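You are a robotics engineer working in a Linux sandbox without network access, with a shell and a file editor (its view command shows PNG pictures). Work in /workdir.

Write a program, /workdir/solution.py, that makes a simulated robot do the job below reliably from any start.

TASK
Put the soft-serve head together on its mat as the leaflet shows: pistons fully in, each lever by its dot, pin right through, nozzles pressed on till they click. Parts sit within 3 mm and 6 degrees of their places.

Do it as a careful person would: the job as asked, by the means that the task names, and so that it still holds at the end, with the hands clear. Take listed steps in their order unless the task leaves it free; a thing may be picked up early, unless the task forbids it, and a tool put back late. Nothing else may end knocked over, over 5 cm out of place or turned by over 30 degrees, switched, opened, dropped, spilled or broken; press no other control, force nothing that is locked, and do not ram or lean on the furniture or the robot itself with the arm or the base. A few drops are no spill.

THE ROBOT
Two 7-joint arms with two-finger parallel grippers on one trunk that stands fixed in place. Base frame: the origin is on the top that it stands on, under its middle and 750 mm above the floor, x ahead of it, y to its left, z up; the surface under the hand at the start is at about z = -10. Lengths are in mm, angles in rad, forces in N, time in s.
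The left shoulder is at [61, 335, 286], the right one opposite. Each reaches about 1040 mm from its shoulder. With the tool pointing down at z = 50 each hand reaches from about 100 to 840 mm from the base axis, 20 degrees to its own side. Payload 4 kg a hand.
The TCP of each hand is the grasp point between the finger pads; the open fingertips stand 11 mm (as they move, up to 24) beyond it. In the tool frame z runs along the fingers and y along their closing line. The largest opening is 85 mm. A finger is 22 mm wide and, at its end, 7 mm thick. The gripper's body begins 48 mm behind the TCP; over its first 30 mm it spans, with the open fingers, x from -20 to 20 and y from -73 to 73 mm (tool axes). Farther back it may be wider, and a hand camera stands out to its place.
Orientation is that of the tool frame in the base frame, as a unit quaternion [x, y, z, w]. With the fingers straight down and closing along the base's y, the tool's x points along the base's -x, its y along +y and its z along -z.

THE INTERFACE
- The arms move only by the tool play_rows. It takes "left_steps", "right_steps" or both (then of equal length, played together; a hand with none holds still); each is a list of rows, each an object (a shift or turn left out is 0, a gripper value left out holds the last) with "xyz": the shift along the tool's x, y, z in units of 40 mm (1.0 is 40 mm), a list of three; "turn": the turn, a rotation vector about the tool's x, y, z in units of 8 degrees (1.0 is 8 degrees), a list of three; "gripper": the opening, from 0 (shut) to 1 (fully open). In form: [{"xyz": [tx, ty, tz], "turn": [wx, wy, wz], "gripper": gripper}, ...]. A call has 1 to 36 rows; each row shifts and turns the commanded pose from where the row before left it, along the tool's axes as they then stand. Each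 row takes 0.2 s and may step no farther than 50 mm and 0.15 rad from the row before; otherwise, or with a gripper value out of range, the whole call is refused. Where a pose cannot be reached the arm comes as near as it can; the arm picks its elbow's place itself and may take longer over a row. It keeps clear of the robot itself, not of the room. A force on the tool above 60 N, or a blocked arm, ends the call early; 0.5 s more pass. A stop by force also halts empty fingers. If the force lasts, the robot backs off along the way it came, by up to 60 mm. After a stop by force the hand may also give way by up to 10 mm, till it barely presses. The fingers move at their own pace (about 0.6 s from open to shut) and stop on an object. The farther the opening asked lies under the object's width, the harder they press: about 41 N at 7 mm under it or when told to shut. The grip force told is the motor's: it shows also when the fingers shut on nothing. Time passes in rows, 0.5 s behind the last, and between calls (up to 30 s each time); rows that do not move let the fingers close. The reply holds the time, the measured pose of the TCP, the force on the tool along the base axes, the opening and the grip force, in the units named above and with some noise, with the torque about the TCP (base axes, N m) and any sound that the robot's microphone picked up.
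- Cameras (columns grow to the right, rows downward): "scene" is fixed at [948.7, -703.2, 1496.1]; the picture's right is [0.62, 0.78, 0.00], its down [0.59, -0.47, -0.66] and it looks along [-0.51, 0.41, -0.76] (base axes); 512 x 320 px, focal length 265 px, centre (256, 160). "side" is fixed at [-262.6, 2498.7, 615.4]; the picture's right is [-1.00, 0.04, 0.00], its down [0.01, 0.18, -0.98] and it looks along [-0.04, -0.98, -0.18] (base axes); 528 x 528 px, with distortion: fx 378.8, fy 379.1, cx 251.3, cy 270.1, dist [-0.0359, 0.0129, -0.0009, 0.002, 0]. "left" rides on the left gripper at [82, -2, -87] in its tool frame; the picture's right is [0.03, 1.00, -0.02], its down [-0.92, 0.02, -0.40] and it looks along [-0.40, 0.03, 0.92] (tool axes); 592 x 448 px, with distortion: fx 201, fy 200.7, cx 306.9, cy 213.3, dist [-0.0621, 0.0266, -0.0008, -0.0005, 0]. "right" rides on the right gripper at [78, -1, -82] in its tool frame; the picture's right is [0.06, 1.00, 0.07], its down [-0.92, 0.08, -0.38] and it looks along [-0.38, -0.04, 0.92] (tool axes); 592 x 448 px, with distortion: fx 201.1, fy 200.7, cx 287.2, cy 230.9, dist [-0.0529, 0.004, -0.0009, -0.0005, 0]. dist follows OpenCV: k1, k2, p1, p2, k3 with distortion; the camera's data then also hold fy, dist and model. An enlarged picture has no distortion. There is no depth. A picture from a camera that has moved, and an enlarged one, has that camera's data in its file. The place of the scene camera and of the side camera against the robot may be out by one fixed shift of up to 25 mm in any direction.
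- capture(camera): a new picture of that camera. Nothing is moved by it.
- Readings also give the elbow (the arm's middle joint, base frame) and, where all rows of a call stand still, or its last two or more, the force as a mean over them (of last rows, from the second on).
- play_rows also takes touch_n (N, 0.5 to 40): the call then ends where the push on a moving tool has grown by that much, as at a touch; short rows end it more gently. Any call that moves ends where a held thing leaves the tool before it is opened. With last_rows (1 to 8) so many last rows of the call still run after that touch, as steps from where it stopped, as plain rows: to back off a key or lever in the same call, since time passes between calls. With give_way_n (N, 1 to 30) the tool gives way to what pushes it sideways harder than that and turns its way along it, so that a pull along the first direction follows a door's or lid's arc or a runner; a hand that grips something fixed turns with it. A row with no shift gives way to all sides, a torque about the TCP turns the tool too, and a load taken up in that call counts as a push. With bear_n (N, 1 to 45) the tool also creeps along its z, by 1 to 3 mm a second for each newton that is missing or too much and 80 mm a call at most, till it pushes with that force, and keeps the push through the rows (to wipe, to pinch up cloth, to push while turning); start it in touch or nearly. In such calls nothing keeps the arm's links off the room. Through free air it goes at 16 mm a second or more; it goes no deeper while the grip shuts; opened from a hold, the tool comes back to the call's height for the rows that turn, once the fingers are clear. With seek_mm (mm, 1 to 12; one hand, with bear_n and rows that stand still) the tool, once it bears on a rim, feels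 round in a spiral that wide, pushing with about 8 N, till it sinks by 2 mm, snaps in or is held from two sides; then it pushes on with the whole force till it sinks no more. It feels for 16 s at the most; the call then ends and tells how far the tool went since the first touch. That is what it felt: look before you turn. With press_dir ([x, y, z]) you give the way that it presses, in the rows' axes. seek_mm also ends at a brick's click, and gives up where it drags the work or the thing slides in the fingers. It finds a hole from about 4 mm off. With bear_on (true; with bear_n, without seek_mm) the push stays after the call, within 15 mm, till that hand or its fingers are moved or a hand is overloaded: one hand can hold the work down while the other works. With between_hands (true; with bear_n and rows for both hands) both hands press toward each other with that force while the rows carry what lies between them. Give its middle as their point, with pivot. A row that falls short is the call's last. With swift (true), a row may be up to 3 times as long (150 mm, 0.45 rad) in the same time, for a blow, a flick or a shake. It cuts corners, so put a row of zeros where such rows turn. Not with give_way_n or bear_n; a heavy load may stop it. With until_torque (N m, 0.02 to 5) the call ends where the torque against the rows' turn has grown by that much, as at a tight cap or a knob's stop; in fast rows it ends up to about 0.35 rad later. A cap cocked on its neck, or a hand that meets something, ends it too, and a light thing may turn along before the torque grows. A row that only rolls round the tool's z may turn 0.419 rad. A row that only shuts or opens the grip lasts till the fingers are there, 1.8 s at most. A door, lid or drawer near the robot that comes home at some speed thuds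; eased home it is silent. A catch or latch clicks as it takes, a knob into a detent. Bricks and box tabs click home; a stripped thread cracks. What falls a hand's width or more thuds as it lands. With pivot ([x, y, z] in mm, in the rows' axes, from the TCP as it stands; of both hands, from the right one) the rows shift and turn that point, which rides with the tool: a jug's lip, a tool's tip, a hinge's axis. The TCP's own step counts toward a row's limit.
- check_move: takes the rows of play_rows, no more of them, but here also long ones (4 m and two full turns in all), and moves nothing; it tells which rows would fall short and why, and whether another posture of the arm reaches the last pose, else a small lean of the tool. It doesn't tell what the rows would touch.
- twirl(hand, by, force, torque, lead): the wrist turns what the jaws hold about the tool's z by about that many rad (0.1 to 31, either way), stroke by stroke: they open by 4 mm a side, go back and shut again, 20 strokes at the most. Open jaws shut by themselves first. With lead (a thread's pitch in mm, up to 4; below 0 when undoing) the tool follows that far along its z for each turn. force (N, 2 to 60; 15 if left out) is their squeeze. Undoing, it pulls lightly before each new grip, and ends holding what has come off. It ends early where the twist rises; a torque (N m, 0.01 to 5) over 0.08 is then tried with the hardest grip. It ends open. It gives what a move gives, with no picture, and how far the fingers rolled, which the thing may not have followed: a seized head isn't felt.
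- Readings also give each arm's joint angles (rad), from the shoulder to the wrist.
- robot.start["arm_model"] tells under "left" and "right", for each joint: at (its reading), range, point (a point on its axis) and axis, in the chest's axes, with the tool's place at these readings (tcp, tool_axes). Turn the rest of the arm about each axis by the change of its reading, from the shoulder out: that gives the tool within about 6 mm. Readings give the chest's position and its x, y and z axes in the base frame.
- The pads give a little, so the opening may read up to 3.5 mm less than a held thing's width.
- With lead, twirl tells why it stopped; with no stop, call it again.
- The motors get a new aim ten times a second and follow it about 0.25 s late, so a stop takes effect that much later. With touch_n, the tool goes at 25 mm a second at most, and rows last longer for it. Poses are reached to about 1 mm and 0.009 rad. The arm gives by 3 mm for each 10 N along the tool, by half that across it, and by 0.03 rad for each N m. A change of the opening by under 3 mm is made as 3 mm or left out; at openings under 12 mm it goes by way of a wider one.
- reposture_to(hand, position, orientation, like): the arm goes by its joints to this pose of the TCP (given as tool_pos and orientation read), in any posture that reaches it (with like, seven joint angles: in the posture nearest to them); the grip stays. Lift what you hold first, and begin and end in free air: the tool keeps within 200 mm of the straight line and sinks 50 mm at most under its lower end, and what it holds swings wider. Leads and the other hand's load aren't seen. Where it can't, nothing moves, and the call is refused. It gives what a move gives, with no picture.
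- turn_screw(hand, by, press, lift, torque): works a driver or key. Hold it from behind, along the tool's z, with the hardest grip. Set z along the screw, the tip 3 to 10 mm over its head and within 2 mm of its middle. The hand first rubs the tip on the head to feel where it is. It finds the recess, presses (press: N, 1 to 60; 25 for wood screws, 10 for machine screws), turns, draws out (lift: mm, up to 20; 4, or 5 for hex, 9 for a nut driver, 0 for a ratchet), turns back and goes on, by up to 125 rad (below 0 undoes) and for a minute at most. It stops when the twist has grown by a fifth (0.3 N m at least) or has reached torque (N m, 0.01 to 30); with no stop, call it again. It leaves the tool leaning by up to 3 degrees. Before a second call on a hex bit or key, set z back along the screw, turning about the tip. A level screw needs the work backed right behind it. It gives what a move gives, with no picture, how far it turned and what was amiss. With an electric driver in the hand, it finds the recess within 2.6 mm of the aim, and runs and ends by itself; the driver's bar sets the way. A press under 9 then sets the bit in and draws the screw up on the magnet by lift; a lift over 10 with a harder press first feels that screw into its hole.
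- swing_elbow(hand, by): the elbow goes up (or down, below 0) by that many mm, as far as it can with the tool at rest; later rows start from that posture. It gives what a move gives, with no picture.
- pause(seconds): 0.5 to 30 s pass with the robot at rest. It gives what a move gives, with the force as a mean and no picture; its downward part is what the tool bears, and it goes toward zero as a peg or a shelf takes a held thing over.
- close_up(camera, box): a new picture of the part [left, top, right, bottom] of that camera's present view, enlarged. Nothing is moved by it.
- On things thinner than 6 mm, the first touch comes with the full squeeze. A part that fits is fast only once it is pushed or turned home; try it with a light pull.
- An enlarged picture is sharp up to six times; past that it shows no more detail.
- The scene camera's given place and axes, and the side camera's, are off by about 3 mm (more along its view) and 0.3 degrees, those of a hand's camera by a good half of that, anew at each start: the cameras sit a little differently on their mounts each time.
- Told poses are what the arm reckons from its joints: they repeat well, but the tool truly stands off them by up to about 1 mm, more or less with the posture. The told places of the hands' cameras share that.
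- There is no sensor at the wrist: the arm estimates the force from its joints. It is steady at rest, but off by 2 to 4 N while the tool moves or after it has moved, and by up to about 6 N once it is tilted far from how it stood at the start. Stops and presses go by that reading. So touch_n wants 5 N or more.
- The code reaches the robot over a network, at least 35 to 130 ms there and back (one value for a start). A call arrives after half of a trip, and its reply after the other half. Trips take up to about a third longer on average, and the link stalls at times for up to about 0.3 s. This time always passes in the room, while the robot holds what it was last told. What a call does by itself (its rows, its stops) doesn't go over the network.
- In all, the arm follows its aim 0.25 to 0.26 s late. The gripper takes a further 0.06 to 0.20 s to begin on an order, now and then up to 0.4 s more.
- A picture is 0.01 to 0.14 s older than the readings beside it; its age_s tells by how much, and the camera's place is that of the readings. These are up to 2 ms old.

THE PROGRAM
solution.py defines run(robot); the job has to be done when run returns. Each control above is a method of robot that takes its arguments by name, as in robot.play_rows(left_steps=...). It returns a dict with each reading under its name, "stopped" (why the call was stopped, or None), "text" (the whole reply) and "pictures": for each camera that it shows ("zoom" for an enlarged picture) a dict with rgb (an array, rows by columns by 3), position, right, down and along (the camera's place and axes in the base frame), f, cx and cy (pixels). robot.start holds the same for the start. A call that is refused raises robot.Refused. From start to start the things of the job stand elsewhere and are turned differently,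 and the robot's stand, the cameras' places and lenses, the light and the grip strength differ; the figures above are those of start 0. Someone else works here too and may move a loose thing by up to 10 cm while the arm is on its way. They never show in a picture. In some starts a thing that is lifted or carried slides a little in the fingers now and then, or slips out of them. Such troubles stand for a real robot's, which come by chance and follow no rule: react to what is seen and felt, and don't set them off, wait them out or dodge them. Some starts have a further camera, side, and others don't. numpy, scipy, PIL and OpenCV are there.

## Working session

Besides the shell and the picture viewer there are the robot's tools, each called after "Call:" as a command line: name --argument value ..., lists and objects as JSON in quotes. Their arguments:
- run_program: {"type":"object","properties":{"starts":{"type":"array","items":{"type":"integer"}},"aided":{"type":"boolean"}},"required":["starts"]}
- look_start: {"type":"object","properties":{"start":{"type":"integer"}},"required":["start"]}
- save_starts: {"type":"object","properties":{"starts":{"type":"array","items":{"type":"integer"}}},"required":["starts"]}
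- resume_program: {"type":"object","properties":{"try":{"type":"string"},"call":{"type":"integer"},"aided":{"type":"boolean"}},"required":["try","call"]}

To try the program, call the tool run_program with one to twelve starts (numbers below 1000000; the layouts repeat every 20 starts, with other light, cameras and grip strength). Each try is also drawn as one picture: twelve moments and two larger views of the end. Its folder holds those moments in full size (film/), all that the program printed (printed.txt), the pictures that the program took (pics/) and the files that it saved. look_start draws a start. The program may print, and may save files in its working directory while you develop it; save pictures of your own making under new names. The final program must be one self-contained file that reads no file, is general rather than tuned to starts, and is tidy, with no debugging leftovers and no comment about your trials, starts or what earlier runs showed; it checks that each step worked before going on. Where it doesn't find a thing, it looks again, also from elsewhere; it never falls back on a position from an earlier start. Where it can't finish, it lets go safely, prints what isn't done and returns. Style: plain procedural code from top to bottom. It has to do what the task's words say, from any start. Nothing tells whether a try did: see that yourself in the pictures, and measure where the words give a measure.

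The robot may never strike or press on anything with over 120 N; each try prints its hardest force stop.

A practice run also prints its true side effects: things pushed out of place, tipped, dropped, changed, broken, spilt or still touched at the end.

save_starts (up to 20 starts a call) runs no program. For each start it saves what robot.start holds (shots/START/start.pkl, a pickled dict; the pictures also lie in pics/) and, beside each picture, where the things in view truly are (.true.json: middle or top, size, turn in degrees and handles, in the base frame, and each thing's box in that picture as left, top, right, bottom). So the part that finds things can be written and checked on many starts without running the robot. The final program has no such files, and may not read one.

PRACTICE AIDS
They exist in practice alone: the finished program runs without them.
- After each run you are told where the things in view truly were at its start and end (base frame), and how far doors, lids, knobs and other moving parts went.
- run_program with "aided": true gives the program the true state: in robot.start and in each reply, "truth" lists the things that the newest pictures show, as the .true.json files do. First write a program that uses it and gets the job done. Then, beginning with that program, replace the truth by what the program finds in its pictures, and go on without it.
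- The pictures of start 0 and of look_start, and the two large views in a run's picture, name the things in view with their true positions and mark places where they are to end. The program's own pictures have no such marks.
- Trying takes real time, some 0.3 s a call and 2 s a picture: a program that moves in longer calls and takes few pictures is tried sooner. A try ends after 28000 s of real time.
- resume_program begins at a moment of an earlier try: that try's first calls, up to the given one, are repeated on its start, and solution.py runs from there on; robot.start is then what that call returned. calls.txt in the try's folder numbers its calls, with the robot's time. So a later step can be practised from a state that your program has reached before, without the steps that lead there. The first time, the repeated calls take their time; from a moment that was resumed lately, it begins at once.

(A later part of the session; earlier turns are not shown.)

```bash
cd /workdir && cat src/60_planning.py src/70_handling.py
```

```text
# ---------------------------------------------------------------- choosing grips
# Where a part may be gripped: height on its axis, its width there, and angles of the tool
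# (0 comes along the axis from the outer end, 90 from the side).

GRIP_PLACES = {
    "piston": [(90, 22, (45, 60, 75, 90)), (93, 22, (90,)), (36, 22, (60, 90, 120)), (12, 22, (135, 180))],
    "nozzle": [(15, 30, (30, 45, 60, 75, 90)), (9, 30, (105, 120, 135, 180))],
    "stopper": [(28, 16, (0, 15, 30, 45, 60, 90)), (8, 9.5, (90, 135, 180))],
    "lever": [(66, 17, (0, 15, 30, 45, 60, 90)), (53, 17, (60, 90, 120)), (40, 17, (60, 75, 90, 105, 120))],
    "pin": [(z, 16 if z > 154 else 5.6, (60, 75, 90, 105, 120)) for z in (162, 112, 85, 62)],
}
# Pairs of flat faces: their middle, the line along which the fingers close, the width and a cost.
FLATS = {
    "lever": [((0, 7, 13), Y, 37.7, 0.3), ((0, 3, 11), X, 11.6, 0.3), ((0, 22, -7), Y, 8, 2),
              ((0, 22, -4), X, 11.6, 1), ((0, 20, 2.5), Z, 37, 3), ((0, -16, 11), Z, 22, 2)],
    "nozzle": [((0, 0, 11.5), Z, 23, 1)],
    "stopper": [((0, 0, 17.5), Z, 35, 1)],
}
# Ever bolder ways to go for a part: extra opening, room kept from loose parts and from the boards, and a cost.
CAUTIONS = [(16, 4, 0.7, 0), (9, 1.5, 0.7, 0.4), (9, 1.5, -0.7, 3), (6, -3, -1.5, 14)]
# Spots on the pads: how far off their middle line, how far from the fingertip, and a cost.
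PAD_SPOTS = [(0, 9, 0.0), (0, 6, 0.2), (0, 3, 1.3), (0, 1, 3.5), (7, 4.5, 1.0), (-7, 4.5, 1.0)]
ROLLS = np.array([frame(axes=turn(angle * DEG * Z)) for angle in range(0, 360, 15)])
STROKE = {"piston": 66, "nozzle": 12, "stopper": 19.3, "lever": 20, "pin": 154}
MAY_LET_GO = {"piston": (0,), "nozzle": (0,), "stopper": (0, 3, 9), "lever": (0,), "pin": (0, 60, 88, 110)}
TWISTS = {"piston": 2, "stopper": 4, "pin": 1}
SEATING_HAND = {"piston": "left", "nozzle": "right"}
STANDOFF, HOVER = 4, 50


def tool_on_axis(height, angle, flip, across, depth, width):
    """The tool's pose, in a part's frame, with a spot of its pads on the part's axis."""
    toward = -np.cos(angle * DEG) * Z - np.sin(angle * DEG) * X
    axes = np.stack([np.cross(flip * Y, toward), flip * Y, toward], 1)
    return frame(height * Z, axes) @ frame((-across, 0, depth - fingertip(width)))


def grips_of(part):
    """The ways to grip a part. Each has a tool pose, in the part's frame, for every side to come from."""
    grips = []
    for height, width, angles in GRIP_PLACES[part.kind]:
        for angle, flip, (across, depth, cost) in itertools.product(angles, (1, -1), PAD_SPOTS):
            tool = tool_on_axis(height * part.scale, angle, flip, across, depth, width * part.scale)
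            unseen_tip = tool[2, 0] > 0 and part.kind in ("piston", "pin")
            at_the_edge = across != 0 and not 40 < angle % 90 < 65
            if part.kind == "lever" or not at_the_edge:
                grips.append(Record(tools=ROLLS @ tool, width=width * part.scale, cost=cost + unseen_tip + at_the_edge))
    for centre, line, width, extra in FLATS.get(part.kind, ()):
        rolls = np.array([frame(part.scale * np.array(centre), turn(a * DEG * line)) for a in range(0, 360, 15)])
        closing = frame(axes=np.stack([np.roll(line, -1), line, np.roll(line, 1)], 1))
        for flip, (across, depth, cost) in itertools.product((1, -1), PAD_SPOTS):
            tool = closing @ tool_on_axis(0, 0, flip, across, depth, width * part.scale)
            grips.append(Record(tools=rolls @ tool, width=width * part.scale, cost=cost + extra))
    return grips


def awkwardness(hand, tools, most_lean=62):
    """A cost for each tool pose: how much it leans and strains the arm; inf is out of reach."""
    lean = np.arccos(np.clip(-tools[..., 2, 2], -1, 1))
    costs, fair = np.full(lean.shape, np.inf), lean < most_lean * DEG
    if fair.any():
        costs[fair] = postures(hand, tools[fair])[1] + 1.5 * lean[fair] ** 2
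    return costs


def seat_pose(cell, part):
    return cell.block.pose @ part.seat


def placing_costs(cell, hand, part, tools):
    """Costs of seating the part with these tool poses on it, for each roll that it may end in."""
    seats = seat_pose(cell, part) @ (ROLLS[:1] if part.kind == "lever" else ROLLS)
    start = advanced(seats, STROKE[part.kind] * part.scale + STANDOFF) @ tools[..., None, :, :]
    ends = (frame(HOVER * Z) @ start, seats @ tools[..., None, :, :])
    barred = 0 if SEATING_HAND.get(part.kind, hand) == hand else np.inf
    return np.maximum(*(awkwardness(hand, end) for end in ends)) + barred


def best_placing(cell, hand, part, tool, width, room=1.5):
    """The roll with which to seat a part so held and those to which it can be twisted from there,
    and how far short of home to let it go."""
    costs = placing_costs(cell, hand, part, tool)
    points = surroundings(cell, [part], near=seat_pose(cell, part))

    def fits(i, short):
        seat = seat_pose(cell, part) @ ROLLS[i]
        rooms = (clearance(cell, gripper_shape(round(width + spare)), advanced(seat, out) @ tool, points, 2)
                 for out in np.linspace(short, STROKE[part.kind], 3) * part.scale for spare in (0, 12))
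        return np.isfinite(costs[i]) and all(r > room for r in rooms) and arm_fits(cell, hand, seat @ tool)

    for short, i in itertools.product(MAY_LET_GO[part.kind], np.argsort(costs)):
        if fits(i, short):
            steps = np.arange(TWISTS.get(part.kind, 0)) + 1
            runs = [list(itertools.takewhile(lambda j: fits(j, short), (i + way * steps) % len(costs))) for way in (1, -1)]
            first, second = sorted(runs, key=lambda run: (-len(run), costs[run].sum()))
            return Record(rolls=collections.deque(ROLLS[[i] + (first + second)[:len(steps)]]), short=short * part.scale)
    return None


def can_grip(cell, part, tool, width, opening, from_parts, from_boards):
    """Whether the fingers can close on the lying part without meeting its support or neighbours."""
    pose, floor = part.pose @ tool, np.clip(lowest(part.form, part.pose), cell.table, cell.table + BOARD + 1)
    opened, closed = gripper_shape(round(width + opening)), gripper_shape(round(width))
    if min(lowest(closed, pose), lowest(opened, pose)) < floor + 1:
        return False
    if distance_to(opened, tool, part.form.skin).min() < 1.5 or distance_to(closed, tool, part.form.skin).min() < -1.5:
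        return False
    for thing in known(cell, [part]):
        wanted = from_parts if thing.colour else {"leaflet": 12, "block": 2}.get(thing.kind, from_boards)
        if any(clearance(cell, form, pose, skin_of(thing), 15, floor=False) < wanted for form in (opened, closed)):
            return False
    return True


def best_handover(cell, giver, part, tool, width):
    """Where a part so held can be offered, and how the other hand then takes it to seat it."""
    taker, grips = OTHER[giver], grips_of(part)
    takes = np.array([grip.tools for grip in grips])
    costs = placing_costs(cell, taker, part, takes if part.kind == "lever" else takes[:, :1]).min(-1)
    costs = costs + np.array([grip.cost for grip in grips])[:, None] + 2 * (takes[..., :3, 2] @ tool[:3, 2]) ** 2
    giver_skin = apply(tool, gripper_shape(round(width + 14)).skin)
    giver_skin = np.vstack([giver_skin, apply(tool, gripper_shape(round(width)).skin)])
    tried = 0
    for i, j in zip(*np.unravel_index(np.argsort(costs, axis=None), costs.shape)):
        if np.isinf(costs[i, j]) or tried > 5:
            break
        forms = [gripper_shape(round(grips[i].width + spare)) for spare in (0, 18)]
        if all(distance_to(form, takes[i, j], giver_skin).min() > 2.5 for form in forms):
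            if best_placing(cell, taker, part, takes[i, j], grips[i].width):
                tried += 1
                offer = best_offer(cell, part, {giver: tool, taker: takes[i, j]})
                if offer is not None:
                    return Record(offer=offer, tool=takes[i, j], width=grips[i].width)
    return None


def all_tool_turns(leans):
    return np.array([frame(axes=tool_axes(heading(side * DEG), lean * DEG, heading(toward * DEG)))
                     for lean in leans for toward in range(0, 360, 30 if lean else 360)
                     for side in range(0, 360, 20)])


def best_offer(cell, part, tools):
    """A pose of the part in the air at which both hands can hold it as given."""
    points = surroundings(cell, [part])
    places = [(x, cell.block.pose[1, 3] / 2 + y, z) for x in (470, 560) for y in (-110, 0, 110) for z in (130, 190)]
    turns = all_tool_turns((15, 30, 45, 60, 75)) @ frame(axes=tools["left"][:3, :3].T)
    poses = np.vstack([frame(place) @ turns @ frame(-middle(part.form, np.eye(4))) for place in places])
    costs = poses[:, 2, 3] / 200
    for hand in HANDS:
        fair = np.isfinite(costs)
        costs[fair] += awkwardness(hand, advanced(poses[fair] @ tools[hand], -HOVER / 2), 80)
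    for pose in poses[np.argsort(costs)[:min(60, np.isfinite(costs).sum())]]:
        held = {hand: pose @ tools[hand] for hand in HANDS}
        ways = {hand: postures(hand, [held[hand], advanced(held[hand], -HOVER)]) for hand in HANDS}
        spine = arm_spine("right", held["right"], forward("right", ways["right"][0][0])[1])
        rooms = [clearance(cell, part.form, pose, points, 25)]
        for hand, (joints, strain) in ways.items():
            rooms += [clearance(cell, gripper_shape(40), held[hand], points, 25), 30 - strain.max(),
                      arm_clearance(cell, hand, held[hand], joints[0], spine if hand == "left" else None)]
        if min(rooms) >= 25:
            return pose
    return None


def best_pick(cell, part):
    """The hand and grip to pick the part with: one that can seat it, else one that can hand it
    over, else any by which it can be laid down afresh."""
    grips = grips_of(part)
    tools = np.array([grip.tools for grip in grips])
    tools_to_seat = tools if part.kind == "lever" else tools[:, :1]
    costs = []
    for hand in HANDS:
        pick = np.maximum(awkwardness(hand, part.pose @ tools), awkwardness(hand, advanced(part.pose @ tools, -HOVER)))
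        pick += np.array([grip.cost for grip in grips])[:, None]
        seat = placing_costs(cell, hand, part, tools_to_seat).min(-1)
        costs.append([[pick + rest + extra for *_, extra in CAUTIONS] for rest in (seat, 3.5, 12)])
    costs, verdicts = np.array(costs), {}
    order = np.argsort(costs, axis=None)[:np.isfinite(costs).sum()]
    for h, way, caution, i, j in zip(*np.unravel_index(order, costs.shape)):
        hand, tool, width = HANDS[h], tools[i, j], grips[i].width
        key = (h, way, i, j if part.kind == "lever" and way == 0 else 0)
        if (verdicts.get(key, True) and can_grip(cell, part, tool, width, *CAUTIONS[caution][:3])
                and arm_fits(cell, hand, part.pose @ tool)):
            verdicts[key] = way == 2 or (best_placing, best_handover)[way](cell, hand, part, tool, width)
            if verdicts[key]:
                return Record(hand=hand, tool=tool, width=width, opening=width + CAUTIONS[caution][0])
    return None


def off_face(tool, outward):
    """Where a hand waits before its fingertips touch a face."""
    return advanced(shifted(tool, 6 * outward), -HOVER)


def wrist_lever(hand, joints, way):
    """The longest lever by which a push at the fingertips loads one of the wrist's joints, which are the weakest."""
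    tool, elbow, wrist = forward(hand, joints)
    torque, forearm = np.cross(tool[:3, 3] - wrist, way), unit(wrist - elbow)
    return max(abs(torque @ forearm), abs(torque @ unit(np.cross(forearm, tool[:3, 2]))))


def best_push(cell, hand, face, stroke=0, but=(), other_tools=(), other_gap=0):
    """The pose at which shut fingertips touch a face, to back it or to push it a stroke along its -z.

    The other hand is to be at its given poses meanwhile.
    """
    touches, outward = [tool_on_axis(0, 0, 1, 0, 0, 0)], face[:3, 2]
    for angle, flip in itertools.product((25, 40, 55, 70, 82, 90, 105, 120), (1, -1)):
        overhang = 7 * np.tan(max(angle - 90, 0) * DEG)
        touches.append(tool_on_axis(overhang, angle, flip, -11 * flip, 5 * (angle >= 90), 0))
    tools = (face @ ROLLS[:, None] @ np.array(touches)).reshape(-1, 4, 4)
    way = [frame((2 - share * stroke) * outward) for share in (0, 0.5, 1)]
    costs = np.max([awkwardness(hand, poses) for poses in (advanced(tools, -HOVER), tools, way[-1] @ tools)], 0)
    joints = postures(hand, tools)[0]
    costs += np.maximum([wrist_lever(hand, q, outward) - 150 for q in joints], 0) / 50
    costs += 5 * np.maximum(tools[:, :3, 2] @ outward + 0.1, 0) + 0.3 * tools[:, :3, 0] @ outward
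    costs += 0.1 * joint_travel(cell, hand, joints)
    points = surroundings(cell, but, near=face)
    others = np.reshape([apply(pose, gripper_shape(round(other_gap)).skin) for pose in other_tools], (-1, 3))
    for tool in tools[np.argsort(costs)[:np.isfinite(costs).sum()]]:
        poses = [off_face(tool, outward)] + [move @ tool for move in way]
        if (all(clearance(cell, gripper_shape(0), pose, points, 6) > room for pose, room in zip(poses, (5, 1, 1, 1)))
                and all(clearance(cell, gripper_shape(0), pose, others, 16, floor=False) >= 16 for pose in poses)
                and all(arm_fits(cell, hand, pose, other) for pose in poses for other in [None, *other_tools])):
            return tool
    return None


def best_rest(cell, hand, part, view):
    """A tool pose that lays the held part low on a spot where the view shows bare table."""
    form, points = gripper_shape(round(finger_gap(cell, hand)) + 12), surroundings(cell, [part], hand)
    turns = all_tool_turns((0, 15, 30, 45, 60))
    centres = np.array([middle(part.form, t @ part.in_hand) for t in turns])
    depths = np.array([min(lowest(form, t) - 1, lowest(part.form, t @ part.in_hand)) for t in turns])
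    spots = level_grid((560, 0), 520, 20, cell.table)[:, 15:-15].reshape(-1, 3)
    pixels = project(view, spots[:, None] + level_grid((0, 0), 48, 8, 0).reshape(-1, 3))
    bare = (likeness(view, sample(view.rgb, pixels), "grey") * sample(view.free, pixels) > 0.25).all(1)
    spots = [spot for spot in spots[bare] if norm(points[:, :2] - spot[:2]).min() > 70]
    for spot in sorted(spots, key=lambda spot: norm(spot - part.pose[:3, 3]))[:48:3]:
        tools = turns.copy()
        tools[:, :3, 3] = spot - np.c_[centres[:, :2], depths]
        costs = awkwardness(hand, tools) + 0.6 * (centres[:, 2] - depths)
        for tool in tools[np.argsort(costs)[:min(20, np.isfinite(costs).sum())]]:
            bodies = ((form, tool), (part.form, tool @ part.in_hand))
            if all(clearance(cell, *body, points, 15, floor=False) >= 15 for body in bodies) and arm_fits(cell, hand, tool):
                return tool
    return None


# ---------------------------------------------------------------- keeping track

def name_of(thing):
    return f"{thing.colour} lever" if thing.kind == "lever" else thing.kind


def skin_of(thing):
    return apply(thing.pose, thing.form.skin)


def lose(thing, why):
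    """Forgets a thing's pose. Gives the setback to raise."""
    thing.last_seen = middle(thing.form, thing.pose)
    thing.pose, thing.in_block, thing.home = None, None, False
    return Setback(f"the {name_of(thing)} {why}")


def follow(cell, thing, views, guesses, hold, least=0.0):
    """Updates a thing's pose if the views show it near one of the guesses. Tells how well they do, else 0."""
    screens = screens_near(cell, middle(thing.form, guesses[0]), [thing])
    pose = best_fit(views, thing.form, guesses, 3.5, 6, screens, hold)
    score = edge_score(views, thing.form, pose, 0.7, screens)
    if score < max(least, SURE):
        return 0.0
    thing.pose = pose
    return score


def nudges(pose, size):
    return [shifted(pose, shift) for shift in level_grid((0, 0), size, 3, 0).reshape(-1, 3)]


def moved(form, before, after):
    """How far the farthest point of a shape has moved."""
    return norm(apply(after, form.skin) - apply(before, form.skin)).max()


def parts_in_block(cell):
    return [part for part in cell.parts if part.in_block is not None]


def check_block(cell, views):
    """Updates the pose of the block and the parts in it from the first view that can show it, and
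    corrects the other views' camera places so that they see it there too."""
    block, screens = cell.block, screens_near(cell, cell.block.pose[:3, 3], [cell.block])
    usable = [view for view in views
              if (m := match_edges(view, block.form, block.pose, 1, screens)) and m.weights.sum() > 25]
    if usable:
        pose = shifted(block.pose, (cell.table + MAT - block.pose[2, 3]) * Z)
        farther = [nudge @ frame(axes=turn(angle * DEG * Z)) for nudge in nudges(pose, 24)[::2] for angle in (-6, 0, 6)]
        tries = (([pose], 0.55), (nudges(pose, 3), 0.5), (farther, 0.4))
        if not any(follow(cell, block, usable[:1], guesses, STANDING, least) for guesses, least in tries):
            raise lose(block, "is no longer where it stood")
    for part in parts_in_block(cell):
        part.pose = block.pose @ part.in_block
    for view in usable[1:]:
        seen = fit_pose([view], block.form, block.pose, (3.5, 2.5, 1.5, 1, 0.7), screens, LEVEL)
        view.pose = block.pose @ inverse(seen) @ view.pose
    return views


def look_at_head(cell, hands, points=()):
    """Views of the block and further points, with the block's pose brought up to date."""
    scene = np.vstack([skin_of(cell.block), np.reshape(points, (-1, 3))])
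    return check_block(cell, [look_at(cell, hand, scene, 22) for hand in hands])


def find_again(cell, thing):
    """Looks for a thing round where it was last seen, then all over the table."""
    for hand in HANDS:
        stand_aside(cell, hand)
    search(cell, [thing], thing.last_seen)
    places = [np.array([x, y, 0]) for x in (420, 720) for y in (-480, -160, 160, 480)]
    for place in sorted(places, key=lambda place: norm(place - thing.last_seen)):
        if thing.pose is None:
            search(cell, [thing], place, VIEWPOINTS[:2])
    if thing.pose is None:
        raise Setback(f"the {name_of(thing)} is not to be seen")


# ---------------------------------------------------------------- handling parts

def stand_aside(cell, hand):
    axes = tool_axes(heading(45 * DEG * SIDE[hand]), 20 * DEG, SIDE[hand] * Y)
    return any(travel(cell, hand, frame((520, y * SIDE[hand], z), axes)) for y, z in ((520, 220), (420, 340)))


def make_way(cell, hand, tools):
    """Takes the other hand away if it would be near this one at any of these poses."""
    other_form, other_pose = gripper(cell, OTHER[hand])
    points = apply(other_pose, other_form.skin)
    rooms = [min(clearance(cell, gripper_shape(50), tool, points, 20, floor=False),
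                 arm_clearance(cell, hand, tool, joints, spine_now(cell, OTHER[hand]), leaflet=False))
             for tool, joints in zip(tools, postures(hand, tools)[0])]
    if min(rooms) < 20:
        stand_aside(cell, OTHER[hand])


def reach(cell, hand, goal):
    """Travels to a pose; if need be the other hand goes aside, and then this one goes a longer way round."""
    for aside in (None, OTHER[hand], hand):
        if (aside is None or stand_aside(cell, aside)) and travel(cell, hand, goal):
            return
    raise Setback(f"the {hand} hand finds no free way")


def join_other(cell, hand, goal):
    """Travels to a pose near the other hand, which stays where it is."""
    if not (travel(cell, hand, goal) or stand_aside(cell, hand) and travel(cell, hand, goal)):
        raise Setback(f"the {hand} hand finds no free way to the other")


def close_on(cell, hand, part, tool, width):
    """Goes in from the hover to the grip and shuts the fingers. Tells if they hold the part."""
    goal = part.pose @ tool
    glide(cell, hand, advanced(goal, -16))
    glide(cell, hand, goal, 25, touch_n=10)
    set_gap(cell, hand, 0)
    return abs(finger_gap(cell, hand) - width + 0.7) < 2.5


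def grab(cell, hand, part):
    cell.held = {hand: part, OTHER[hand]: None}
    part.in_hand, part.width = inverse(tool_pose(cell, hand)) @ part.pose, finger_gap(cell, hand)
    part.in_block, part.home = None, False


def let_go(cell, hand, opening):
    """Opens the fingers and draws them back."""
    cell.held[hand] = None
    set_gap(cell, hand, opening)
    glide(cell, hand, advanced(cell.aim[hand], -HOVER))


def pick_up(cell, part):
    """Takes the part from where it lies. Tells which hand has it."""
    plan = best_pick(cell, part)
    if plan is None:
        clear_beside(cell, part)
        raise lose(part, "lies where the fingers can't get at it")
    hand, planned = plan.hand, part.pose
    hover = advanced(planned @ plan.tool, -HOVER)
    make_way(cell, hand, [hover, planned @ plan.tool])
    set_gap(cell, hand, max(plan.opening, 50))
    reach(cell, hand, hover)
    least = CLEAR if part.attempts < 2 and part.kind != "pin" else SURE
    if not follow(cell, part, [look_at(cell, hand, skin_of(part), 12)], nudges(part.pose, 3), CLOSE, least):
        raise lose(part, "is no longer where it lay")
    if moved(part.form, planned, part.pose) > 8:
        raise Setback(f"the {name_of(part)} has shifted")
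    set_gap(cell, hand, plan.opening)
    if not close_on(cell, hand, part, plan.tool, plan.width):
        let_go(cell, hand, plan.opening)
        raise lose(part, "didn't come between the fingers")
    grab(cell, hand, part)
    glide(cell, hand, shifted(cell.aim[hand], HOVER * Z), 70)
    return hand


def check_grip(cell, hand, part, views):
    """Measures how the part sits in the fingers, in which it may have slid or swung."""
    tool = tool_pose(cell, hand)
    score = follow(cell, part, views, [part.pose], CLOSE)
    if score < CLEAR:
        pads, farthest = apply(tool, (fingertip(part.width) - 6) * Z), 5 if score else 12
        slips = [turned(shifted(part.pose, tool[:3, :3] @ (x, 0, z) * farthest), angle * DEG * tool[:3, 1], pads)
                 for x in np.linspace(-1, 1, 7) for z in np.linspace(-0.5, 1, 7) for angle in range(-40, 41, 5)]
        if not (follow(cell, part, views, slips, CLOSE, score + 0.1) or score):
            raise Setback(f"the {name_of(part)} doesn't sit in the fingers as thought")
    part.in_hand = inverse(tool) @ part.pose


def hand_over(cell, giver, part):
    """Passes the part to the other hand, in a grip by which that can seat it."""
    taker, plan = OTHER[giver], best_handover(cell, giver, part, inverse(part.in_hand), part.width)
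    if plan is None:
        raise Setback(f"the {name_of(part)} can't be seated or passed on as it is held")
    offer = plan.offer @ inverse(part.in_hand)
    make_way(cell, giver, [offer, advanced(offer, 60)])
    reach(cell, giver, offer)
    set_gap(cell, taker, plan.width + 18)
    join_other(cell, taker, advanced(part.pose @ plan.tool, -HOVER))
    check_grip(cell, giver, part, [look_at(cell, taker, skin_of(part))])
    if moved(part.form, plan.offer, part.pose) > 6:
        raise Setback(f"the {name_of(part)} has slid in the fingers")
    if not close_on(cell, taker, part, plan.tool, plan.width):
        let_go(cell, taker, plan.width + 18)
        raise Setback(f"the {taker} hand didn't get hold of the {name_of(part)}")
    opening = part.width + 14
    grab(cell, taker, part)
    let_go(cell, giver, opening)
    return taker


def lay_down(cell, hand, part):
    """Lays the held part on the table, to be found and taken afresh."""
    for y in (330, 150, 500):
        if watch(cell, hand, np.array([520, y * SIDE[hand], cell.table]), slope_up(90 * SIDE[hand], 80), 330):
            rest = best_rest(cell, hand, part, look_round(cell, hand))
            if rest is not None:
                make_way(cell, hand, [rest])
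                reach(cell, hand, shifted(rest, 35 * Z))
                glide(cell, hand, rest, 20, touch_n=6)
                let_go(cell, hand, part.width + 12)
                lose(part, "was laid down")
                return
    raise Setback(f"there is no free spot for the {name_of(part)}")


def clear_beside(cell, part):
    """Lays aside the nearest loose part that can be taken from beside this one."""
    def gap(other):
        return distance_to(other.form, other.pose, skin_of(part)).min()

    for other in sorted((t for t in known(cell, [part]) if t.colour and t.in_block is None), key=gap):
        if gap(other) < 40 and best_pick(cell, other):
            lay_down(cell, pick_up(cell, other), other)
            return


def holder_of(cell, part):
    return next((hand for hand in HANDS if cell.held[hand] is part), None)


def fetch(cell, part):
    """Gets the part into a hand that can seat it. Gives that hand and how it will."""
    hand = holder_of(cell, part) or pick_up(cell, part)
    for _ in range(3):
        check_grip(cell, hand, part, [look_at(cell, hand, skin_of(part))])
        if placing := best_placing(cell, hand, part, inverse(part.in_hand), part.width, room=0):
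            return hand, placing
        hand = hand_over(cell, hand, part)
    raise Setback(f"the {name_of(part)} can't be seated as it is held")
```

```bash
cd /workdir && cat src/80_job.py src/85_survey.py; cat dev/mock.py
```

```text
# ---------------------------------------------------------------- seating parts

PUSH_IN_GRIP = {"piston": 12, "nozzle": 40, "stopper": 8, "lever": 4, "pin": 0}
PUSH_HOME = {"piston": 22, "nozzle": 53, "stopper": 22, "lever": 10, "pin": 15}
HARDEST_PUSH = 53


def stroke_of(part):
    return STROKE[part.kind] * part.scale


def misfit(cell, part):
    """How far the part stands out of its seat, how far aside of it, and by how many degrees askew."""
    offset = inverse(seat_pose(cell, part)) @ part.pose
    askew = norm(turn_between(np.eye(4), offset)) if part.kind == "lever" else np.arccos(min(offset[2, 2], 1))
    return offset[2, 3], norm(offset[:2, 3]), askew / DEG


def has_entered(cell, part):
    out, aside, askew = misfit(cell, part)
    return out < stroke_of(part) - 2.5 and aside < 4 and askew < 12


def check_seat(cell, part, views):
    """Measures how the part sits in the block, and whether it is home. Tells if it is seen to be in at all."""
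    guesses = [advanced(seat_pose(cell, part), out) for out in np.arange(0, stroke_of(part), 1.5)]
    if part.kind == "nozzle" and part.clicked:
        part.pose = guesses[0]
    else:
        score = follow(cell, part, views, guesses[:1], CLOSE)
        score = follow(cell, part, views, guesses, CLOSE, max(score + 0.03, CLEAR * part.home)) or score
        if not (score and has_entered(cell, part)):
            return False
    out, aside, askew = misfit(cell, part)
    part.in_block = inverse(cell.block.pose) @ part.pose
    part.home = out < 1.6 and aside < 2.4 and askew < 4.5 and (part.clicked or part.kind != "nozzle")
    return True


def look_over(cell, parts):
    """Checks the block and the seats of these parts with both cameras, from further sides if one doesn't show.

    A piston that was home may be hidden by its lever; any other part that doesn't show counts as lost.
    """
    for azimuth, elevation in ((75, 55), (110, 45), (45, 70)):
        for hand in HANDS:
            side = cell.block.pose[:3, :3] @ slope_up(azimuth * SIDE[hand], elevation)
            watch(cell, hand, middle(cell.block.form, cell.block.pose), side, 250)
        views = look_at_head(cell, HANDS)
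        parts = [part for part in parts if not check_seat(cell, part, views)]
        if not parts:
            return
    for part in parts:
        if part.pose is not None and not (part.kind == "piston" and part.home):
            print(lose(part, "is not in its seat"))


def far_side(cell, part):
    """The face of the head that lies in line with the push that seats the part."""
    seat = shifted(seat_pose(cell, part), -18 * Z if part.kind == "pin" else 0)
    line = apply(seat, np.arange(-200, 0, 0.25)[:, None] * Z)
    inside = np.any([distance_to(t.form, t.pose, line) < 0 for t in [cell.block] + parts_in_block(cell)], 0)
    return frame(line[inside.argmax()], axes_along(-seat[:3, 2], Z))


def brace(cell, hand, part, other_tools, other_gap):
    """Sets shut fingertips behind the head, so that it can't slide while the other hand pushes the part in."""
    face = far_side(cell, part)
    tool = best_push(cell, hand, face, 0, [part], other_tools, other_gap)
    if tool is None:
        raise Setback(f"the {hand} hand can't get behind the block")
    on_block = inverse(cell.block.pose) @ tool
    set_gap(cell, hand, 0)
    join_other(cell, hand, off_face(tool, face[:3, 2]))
    look_at_head(cell, [hand])
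    glide(cell, hand, shifted(cell.block.pose @ on_block, 5 * face[:3, 2]), 70)
    glide(cell, hand, shifted(cell.block.pose @ on_block, 0.3 * face[:3, 2]), 15)


def draw_off(cell, hand, outward):
    """Takes shut fingertips off a face and lifts them."""
    glide(cell, hand, shifted(cell.aim[hand], 6 * outward), 40)
    glide(cell, hand, advanced(cell.aim[hand], -HOVER))


def stiffness(way):
    """About how many N the arm takes to give by a mm against this direction."""
    return 1.3 + 2 * way[2] ** 2


def press(cell, ways, force, farthest, rest):
    """The first hand pushes its way till something clicks or the force is reached, while a second
    one pushes back so that the work stays in place. Then they ease off. Tells if it clicked.

    Rest is the force that the first hand reads in free air.
    """
    starts, clicks, (pusher, *backer) = dict(cell.aim), cell.clicks, ways

    def gone(hand):
        return (tool_pose(cell, hand) - starts[hand])[:3, 3] @ ways[hand]

    for _ in range(40):
        missing_force = force - (rest - force_on(cell, pusher)) @ ways[pusher]
        if missing_force < 0 or sum(map(gone, ways)) > farthest or cell.clicks > clicks:
            break
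        back_in_place = np.clip(0.8 * sum(map(gone, backer)), -2.5, 2.5) * ways[pusher]
        steps = {hand: min(missing_force + 2, 7) / stiffness(way) * way + back_in_place for hand, way in ways.items()}
        if not glide_together(cell, {hand: shifted(cell.aim[hand], step) for hand, step in steps.items()}, 16):
            break
    glide_together(cell, {hand: shifted(starts[hand], gone(hand) * way) for hand, way in ways.items()}, 50)
    return cell.clicks > clicks


def tool_for(cell, part, placing, out):
    """The tool's pose at which the held part stands so far out of its seat."""
    return advanced(seat_pose(cell, part) @ placing.rolls[0], out) @ inverse(part.in_hand)


def sight_part(cell, hands, part):
    """Measures the block, and the part that the first of the hands holds near its seat."""
    scene = np.vstack([skin_of(part), apply(seat_pose(cell, part), part.form.skin)])
    views = check_block(cell, [look_at(cell, hand, scene, 30) for hand in hands])
    check_grip(cell, hands[0], part, views)


def aim(cell, hands, part, placing):
    """Lines the held part up before its seat, by where the cameras see it against the block."""
    for _ in range(4):
        sight_part(cell, hands, part)
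        before = part.pose
        glide(cell, hands[0], tool_for(cell, part, placing, stroke_of(part) + STANDOFF), 40)
        if moved(part.form, before, part.pose) < 2.5:
            return


def enter(cell, hands, part, placing):
    """Brings the tip of the held part into its seat; where it meets the rim, tries it twisted and a little aside."""
    hand, out = hands[0], max(stroke_of(part) - 22, placing.short)
    for aside in [0] * len(placing.rolls) + [0.7, -0.7, 1.4, -1.4]:
        aim(cell, hands, part, placing)
        shift = aside * seat_pose(cell, part)[:3, 0]
        if aside:
            glide(cell, hand, shifted(cell.aim[hand], shift))
        glide(cell, hand, shifted(tool_for(cell, part, placing, out), shift), 12, touch_n=8)
        if not has_entered(cell, part):
            glide(cell, hand, tool_for(cell, part, placing, stroke_of(part) + STANDOFF), 30)
            placing.rolls.rotate(-1)
        elif out > placing.short:
            sight_part(cell, hands, part)
        if has_entered(cell, part):
            return
    raise Setback(f"the {name_of(part)} doesn't go in")


def feed(cell, hand, part, placing):
    """Slides the entered part on, in stages, and twists it where it binds."""
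    twists = len(placing.rolls) - 1
    while (before := misfit(cell, part)[0]) > placing.short + 3:
        out = max(before - 45, placing.short)
        glide(cell, hand, tool_for(cell, part, placing, out), 16, touch_n=9)
        look_at_head(cell, [hand])
        if misfit(cell, part)[0] > out + 3:
            if not twists:
                return
            twists -= 1
            placing.rolls.rotate(-1)
            glide(cell, hand, tool_for(cell, part, placing, misfit(cell, part)[0]), 10)


def back_out(cell, hand, shift):
    """Draws a held part out of its seat again, and lets it go if it is fast there."""
    part = cell.held[hand]
    if part and not glide(cell, hand, shifted(cell.aim[hand], shift), 25, touch_n=9):
        let_go(cell, hand, part.width + 12)
        lose(part, "sticks")


def insert(cell, hand, part, placing):
    """Puts the held part into its seat, as far as the grip allows, and lets it go."""
    other, hands, outward = OTHER[hand], [hand], seat_pose(cell, part)[:3, 2]
    hover = shifted(tool_for(cell, part, placing, stroke_of(part) + 10), 25 * Z)
    end = tool_for(cell, part, placing, placing.short)
    tools, ways = [hover, end, advanced(end, -HOVER)], {hand: -outward}
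    make_way(cell, hand, tools)
    reach(cell, hand, hover)
    sight_part(cell, hands, part)
    if part.kind in SEATING_HAND:
        brace(cell, other, part, tools, part.width + 12)
        ways[other] = outward
    elif watch(cell, other, apply(seat_pose(cell, part), stroke_of(part) * Z),
               SIDE[other] * cell.block.pose[:3, 1] + 0.5 * (Z + outward), 230):
        hands.append(other)
    rest = force_on(cell, hand)
    try:
        enter(cell, hands, part, placing)
        if part.kind != "nozzle":
            feed(cell, hand, part, placing)
    except Setback:
        back_out(cell, hand, (hover - cell.aim[hand])[:3, 3] @ outward * outward)
        raise
    if not placing.short:
        part.clicked = press(cell, ways, PUSH_IN_GRIP[part.kind], misfit(cell, part)[0] + 4, rest)
    part.in_block = inverse(cell.block.pose) @ part.pose
    let_go(cell, hand, part.width + 12)
    if other in ways:
        draw_off(cell, other, -outward)
    if not check_seat(cell, part, look_at_head(cell, hands, skin_of(part))):
        look_over(cell, [part])


def press_home(cell, part):
    """Presses a part that has entered its seat all the way in, with shut fingertips."""
    outward, out = seat_pose(cell, part)[:3, 2], max(misfit(cell, part)[0], 0)
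    face = frame(apply(part.pose, part.form.skin[:, 2].max() * Z), seat_pose(cell, part)[:3, :3])
    hands = sorted(HANDS, key=lambda hand: -SIDE[hand] * (face[1, 3] + 1000 * outward[1]))
    pushes = ((hand, best_push(cell, hand, face, out, [part])) for hand in hands)
    hand, tool = next((push for push in pushes if push[1] is not None), (None, None))
    if hand is None:
        raise Setback(f"the fingers can't get at the {name_of(part)} to press it")
    hover, on_block = off_face(tool, outward), inverse(cell.block.pose) @ tool
    tools, sideways = [hover, tool, shifted(tool, -out * outward)], abs(outward[2]) < 0.5
    make_way(cell, hand, tools)
    set_gap(cell, hand, 0)
    reach(cell, hand, hover)
    if sideways:
        brace(cell, OTHER[hand], part, tools, 0)
    look_at_head(cell, [hand])
    glide(cell, hand, shifted(cell.block.pose @ on_block, 5 * outward), 70)
    rest, end = force_on(cell, hand), shifted(cell.block.pose @ on_block, -out * outward)
    glide(cell, hand, end, 16, touch_n=9)
    ways = {hand: -outward, OTHER[hand]: outward} if sideways else {hand: -outward}
    part.presses += 1
    force = min(part.presses * PUSH_HOME[part.kind], HARDEST_PUSH)
    part.clicked = press(cell, ways, force, (cell.aim[hand] - end)[:3, 3] @ outward + 9, rest)
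    draw_off(cell, hand, outward)
    if sideways:
        draw_off(cell, OTHER[hand], -outward)
    if not check_seat(cell, part, look_at_head(cell, [hand], skin_of(part))):
        look_over(cell, [part])


def fit_part(cell, part):
    """Takes the part, from wherever it now is, home into its seat."""
    if cell.block.pose is None:
        find_again(cell, cell.block)
        look_over(cell, parts_in_block(cell))
    if part.pose is None and distance_to(cell.block.form, cell.block.pose, [part.last_seen])[0] < 100:
        look_over(cell, parts_in_block(cell) + [part])
    if part.pose is None:
        find_again(cell, part)
    if part.in_block is None:
        hand, placing = fetch(cell, part)
        insert(cell, hand, part, placing)
    if part.in_block is not None and not part.home:
        press_home(cell, part)


def withdraw(cell):
    """Lifts any hand that is close to something."""
    for hand in HANDS:
        points = surroundings(cell, [cell.held[hand]])
        if cell.block.pose is None or spare_room(cell, hand, tool_pose(cell, hand), joint_angles(cell, hand), points) < 10:
            glide(cell, hand, shifted(cell.aim[hand], HOVER * Z), 60)


# ---------------------------------------------------------------- the job

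def new_cell(robot):
    """All that is known of the robot and the things before it."""
    block, leaflet = new_thing("block"), new_thing("leaflet")
    cell = Record(robot=robot, reading=robot.start, table=-7.0, block=block, leaflet=leaflet,
                  things=[block, leaflet], parts=[], held=dict.fromkeys(HANDS), clicks=0,
                  mount={hand: np.zeros(6) for hand in HANDS},
                  camera={hand: camera_in_tool(robot.start, hand) for hand in HANDS})
    cell.aim = {hand: tool_pose(cell, hand) for hand in HANDS}
    return cell


def rise_to_overview(cell):
    for hand in HANDS:
        tool = tool_pose(cell, hand)
        glide(cell, hand, shifted(tool, max(0, 335 - tool[2, 3]) * Z), 200)
        glide(cell, hand, frame((490, 330 * SIDE[hand], 350), tool[:3, :3]), 200)
    for hand in HANDS:
        axes = tool_axes(heading(70 * DEG * SIDE[hand]), 32 * DEG, heading(100 * DEG * SIDE[hand]))
        swing_to(cell, hand, postures(hand, [frame((560, 250 * SIDE[hand], 330), axes)])[0][0])


def read_dots(cell, views):
    """The colours of the dots on the block, along its x."""
    block = cell.block
    dots = apply(block.pose, block.scale * np.array([(x, -12, 48.2) for x in STATIONS]))
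    seen = np.array([tint_of(sample(view.rgb, project(view, dots[None])))[0] for view in views
                     if len(visible(view, dots, [(block.form, block.pose)])) == 3]).reshape(-1, 3, 3)
    return min(itertools.permutations(COLOURS),
               key=lambda order: ((seen - [TINTS[colour][0] for colour in order]) ** 2).sum())


def list_parts(scale, colours):
    """The parts in the leaflet's order, each with its seat."""
    def part(kind, colour, origin, axis):
        return new_thing(kind, colour, scale, frame(scale * np.array(origin), axes_along(axis, X)))

    levers = [part("lever", colour, (x, 24, 48), Z) for x, colour in zip(STATIONS, colours)]
    return ([part("piston", "white", (x, -30, 24), Y) for x in STATIONS]
            + [part("nozzle", "black", (x, -36, 24), -Y) for x in STATIONS]
            + [part("stopper", "blue", (x, -15, 28.7), Z) for x in (-26, 26)]
            + sorted(levers, key=lambda lever: COLOURS.index(lever.colour))
            + [part("pin", "steel", (-79, 28, 59), X)])


def survey_block(cell):
    """Finds the block and the leaflet, and from the block the job's size and the table's height."""
    block, pad_views = cell.block, []
    rise_to_overview(cell)
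    for hand in HANDS:
        pad_views.append(look_at(cell, hand, apply(tool_pose(cell, hand), PADS.skin), 6))
        pad_views[-1].screens = []
    calibrate(cell, pad_views, [])
    wides = [look_round(cell, hand) for hand in HANDS]
    if not find_level(cell, block, wides, block.last_seen, 300):
        find_again(cell, block)
    if not find_level(cell, cell.leaflet, wides, block.pose[:3, 3] - 180 * X, 260):
        search(cell, [cell.leaflet], block.pose[:3, 3] - 180 * X, [(20, 60, 480), (60, 55, 480)])
    views = [look_at(cell, hand, skin_of(block), 30) for hand in HANDS]
    for azimuth, elevation, distance, camera_side in ((115, 56, 250, 70), (60, 64, 220, -15)):
        for hand in HANDS:
            if watch(cell, hand, middle(block.form, block.pose), slope_up(azimuth * SIDE[hand], elevation),
                     distance, 2 * heading(camera_side * DEG * SIDE[hand])):
                views.append(look_at(cell, hand, skin_of(block), 25))
    size_block(cell, views)
    calibrate(cell, pad_views, views)
    if edge_score(views, block.form, block.pose) < 0.5:
        raise lose(block, "can't be made out")
    cell.table = block.pose[2, 3] - MAT
    cell.parts = list_parts(block.scale, read_dots(cell, views))
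    cell.things += cell.parts


def survey_parts(cell):
    """Finds the two drying boards and the parts on and about them."""
    for name, side, kinds in (("piston board", 1, ("piston", "pin")),
                              ("lever board", -1, ("nozzle", "stopper", "lever"))):
        board, place = new_thing(name, scale=cell.block.scale), apply(cell.block.pose, (30, 290 * side, 0))
        parts = [part for part in cell.parts if part.kind in kinds]
        for part in parts:
            part.last_seen = place
        cell.things.append(board)
        search(cell, [board] + parts, place)


def attempt(cell, step, *arguments):
    """Takes a step; after a setback the hands are lifted clear. Tells if it went through."""
    try:
        step(cell, *arguments)
        return True
    except Setback as setback:
        print(setback)
        attempt(cell, withdraw)
        return False


def assemble(cell):
    """Fits the parts in their order, and looks the head over before the levers, before the pin and at the end."""
    while (part := next((part for part in cell.parts if not part.home), None)) and part.attempts < 8:
        part.attempts += 1
        if holder_of(cell, part) and part.attempts % 2:
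            attempt(cell, lay_down, holder_of(cell, part), part)
        attempt(cell, fit_part, part)
        if part.home and any(part is cell.parts[i] for i in (7, 10, 11)):
            attempt(cell, look_over, parts_in_block(cell))


def run(robot):
    cell = new_cell(robot)
    if not any(attempt(cell, survey_block) for _ in range(3)):
        print("Not done: the whole job, for want of the block.")
        return
    survey_parts(cell)
    assemble(cell)
    for hand in HANDS * 3:
        if cell.held[hand]:
            attempt(cell, lay_down, hand, cell.held[hand])
    for hand in HANDS:
        attempt(cell, stand_aside, hand)
    undone = [name_of(part) for part in cell.parts if not part.home]
    print("Not done: " + ", ".join(undone) if undone else "The head is put together.")
import sys, glob, os
os.makedirs('/tmp/m' + sys.argv[1], exist_ok=True); os.chdir('/tmp/m' + sys.argv[1])
for f in sorted(glob.glob('/workdir/src/*.py')): exec(compile(open(f).read(), f, 'exec'))
look_at = lambda c, h, *a: Record(n=0, pose=np.eye(4))
def follow(cell, t, views, guesses, hold, sure=0): return .7 * (t.pose is not None)
match_edges = lambda *a: None
fit_pose = lambda v, f, p, *a, **k: p
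_press = press
def press(cell, ways, *a):
    cell.clicks += 1; hand = next(iter(ways))
    if not cell.held[hand]:
        p = min(parts_in_block(cell), key=lambda p: p.home); p.pose = seat_pose(cell, p); p.in_block = p.seat
    return True
def search(cell, things, *a):
    for t in things: t.pose = getattr(t, 'was', None)
_lose = lose
def lose(t, why): t.was = t.pose; return _lose(t, why)
look_round = lambda c, h: Record(rgb=np.full((9, 9, 3), 140, np.uint8), free=np.ones((9, 9), np.float32), grey=np.float32([0, 0, 4.97]), lens=np.array([[0, 0, 4], [0, 0, 4], [0, 0, 1.]]), pose=frame(-1000 * Z))
exec(compile(open('/workdir/dev/trace.py').read().replace("if _n in globals(): _snap(_n)", "pass"), 'trace', 'exec'))
_draw = lambda *a: None
class Fake:
    class Refused(Exception): pass
    def __init__(s, rd): s.rd = s.start = dict(rd, text='', stopped=None, time_s=0)
    def put(s, h, T, q):
        s.rd = dict(s.rd); s.rd.update({h + '_tool_pos': T[:3, 3], h + '_orientation': Rotation.from_matrix(T[:3, :3]).as_quat(), h + '_joint angles': q, h + '_elbow': forward(h, q)[1]}); return s.rd
    def reposture_to(s, hand, position, orientation, like):
        s.rd['time_s'] += 0.6 + 2.4 * np.abs(np.array(like) - s.rd[hand + '_joint angles']).max(); return s.put(hand, forward(hand, np.array(like))[0], np.array(like))
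    def play_rows(s, **k):
        for h in HANDS:
            if h + '_steps' in k:
                T = tool_pose(Record(reading=s.rd), h); s.rd['time_s'] += .6
                for r in k[h + '_steps']:
                    assert norm(r.get('xyz', [0])) <= 1.25; s.rd['time_s'] += .2
                    T = T @ frame(40 * np.array(r.get('xyz', (0, 0, 0))), turn(8 * DEG * np.array(r.get('turn', (0, 0, 0)))))
                    if 'gripper' in r: s.rd[h + '_finger_gap'] = max(85 * r['gripper'], W[0])
                q, st = postures(h, [T])
                if np.isinf(st[0]): LOG('OUT OF REACH', h, q)
                s.put(h, T, q[0])
        return s.rd
W = [0]; _close = close_on
def close_on(cell, hand, part, tool, width): W[0] = width; r = _close(cell, hand, part, tool, width); W[0] = 0; return r
COUNT = collections.Counter()
for n in 'hand_over lay_down press_home'.split(): _wrap(n, False, lambda r, c, *a, n=n: COUNT.update([n[0] + ':' + a[-1].kind[:3]]))
if os.environ.get("HOOK"): exec(open("/workdir/dev/" + os.environ["HOOK"] + ".py").read())
files = sorted(glob.glob('/workdir/dev/cells/*'), key=lambda f: int(os.path.basename(f)))
files = ['/workdir/dev/cells/' + x for x in sys.argv[2:]] or files
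for f in files[int(sys.argv[1])::2]:
    d = pickle.load(open(f, 'rb')); camera_in_tool = lambda s, h: d['camera'][h]; _LOG = open('/tmp/mock' + os.path.basename(f), 'w'); COUNT.clear(); t0 = time.process_time()
    cell = new_cell(Fake(d['reading'])); cell.table = d['table']; cell.parts = list_parts(d['things'][0][2], COLOURS); cell.things += cell.parts + [new_thing(t[0]) for t in d['things'][14:]]
    for t, (k, c, s, p) in zip(cell.things, d['things']): resize(t, s); t.pose = p
    said = []; _print = print; print = lambda *a, **k: _print(*a, **k) if k else said.append(a[0])
    assemble(cell)
    print = _print
    print(os.path.basename(f), sum(p.home for p in cell.parts), f"{cell.reading['time_s']:.0f}s #{_S.n} cpu{time.process_time()-t0:.0f}", dict(COUNT), dict(collections.Counter(map(str, said))), flush=True); _S.n = 0
```

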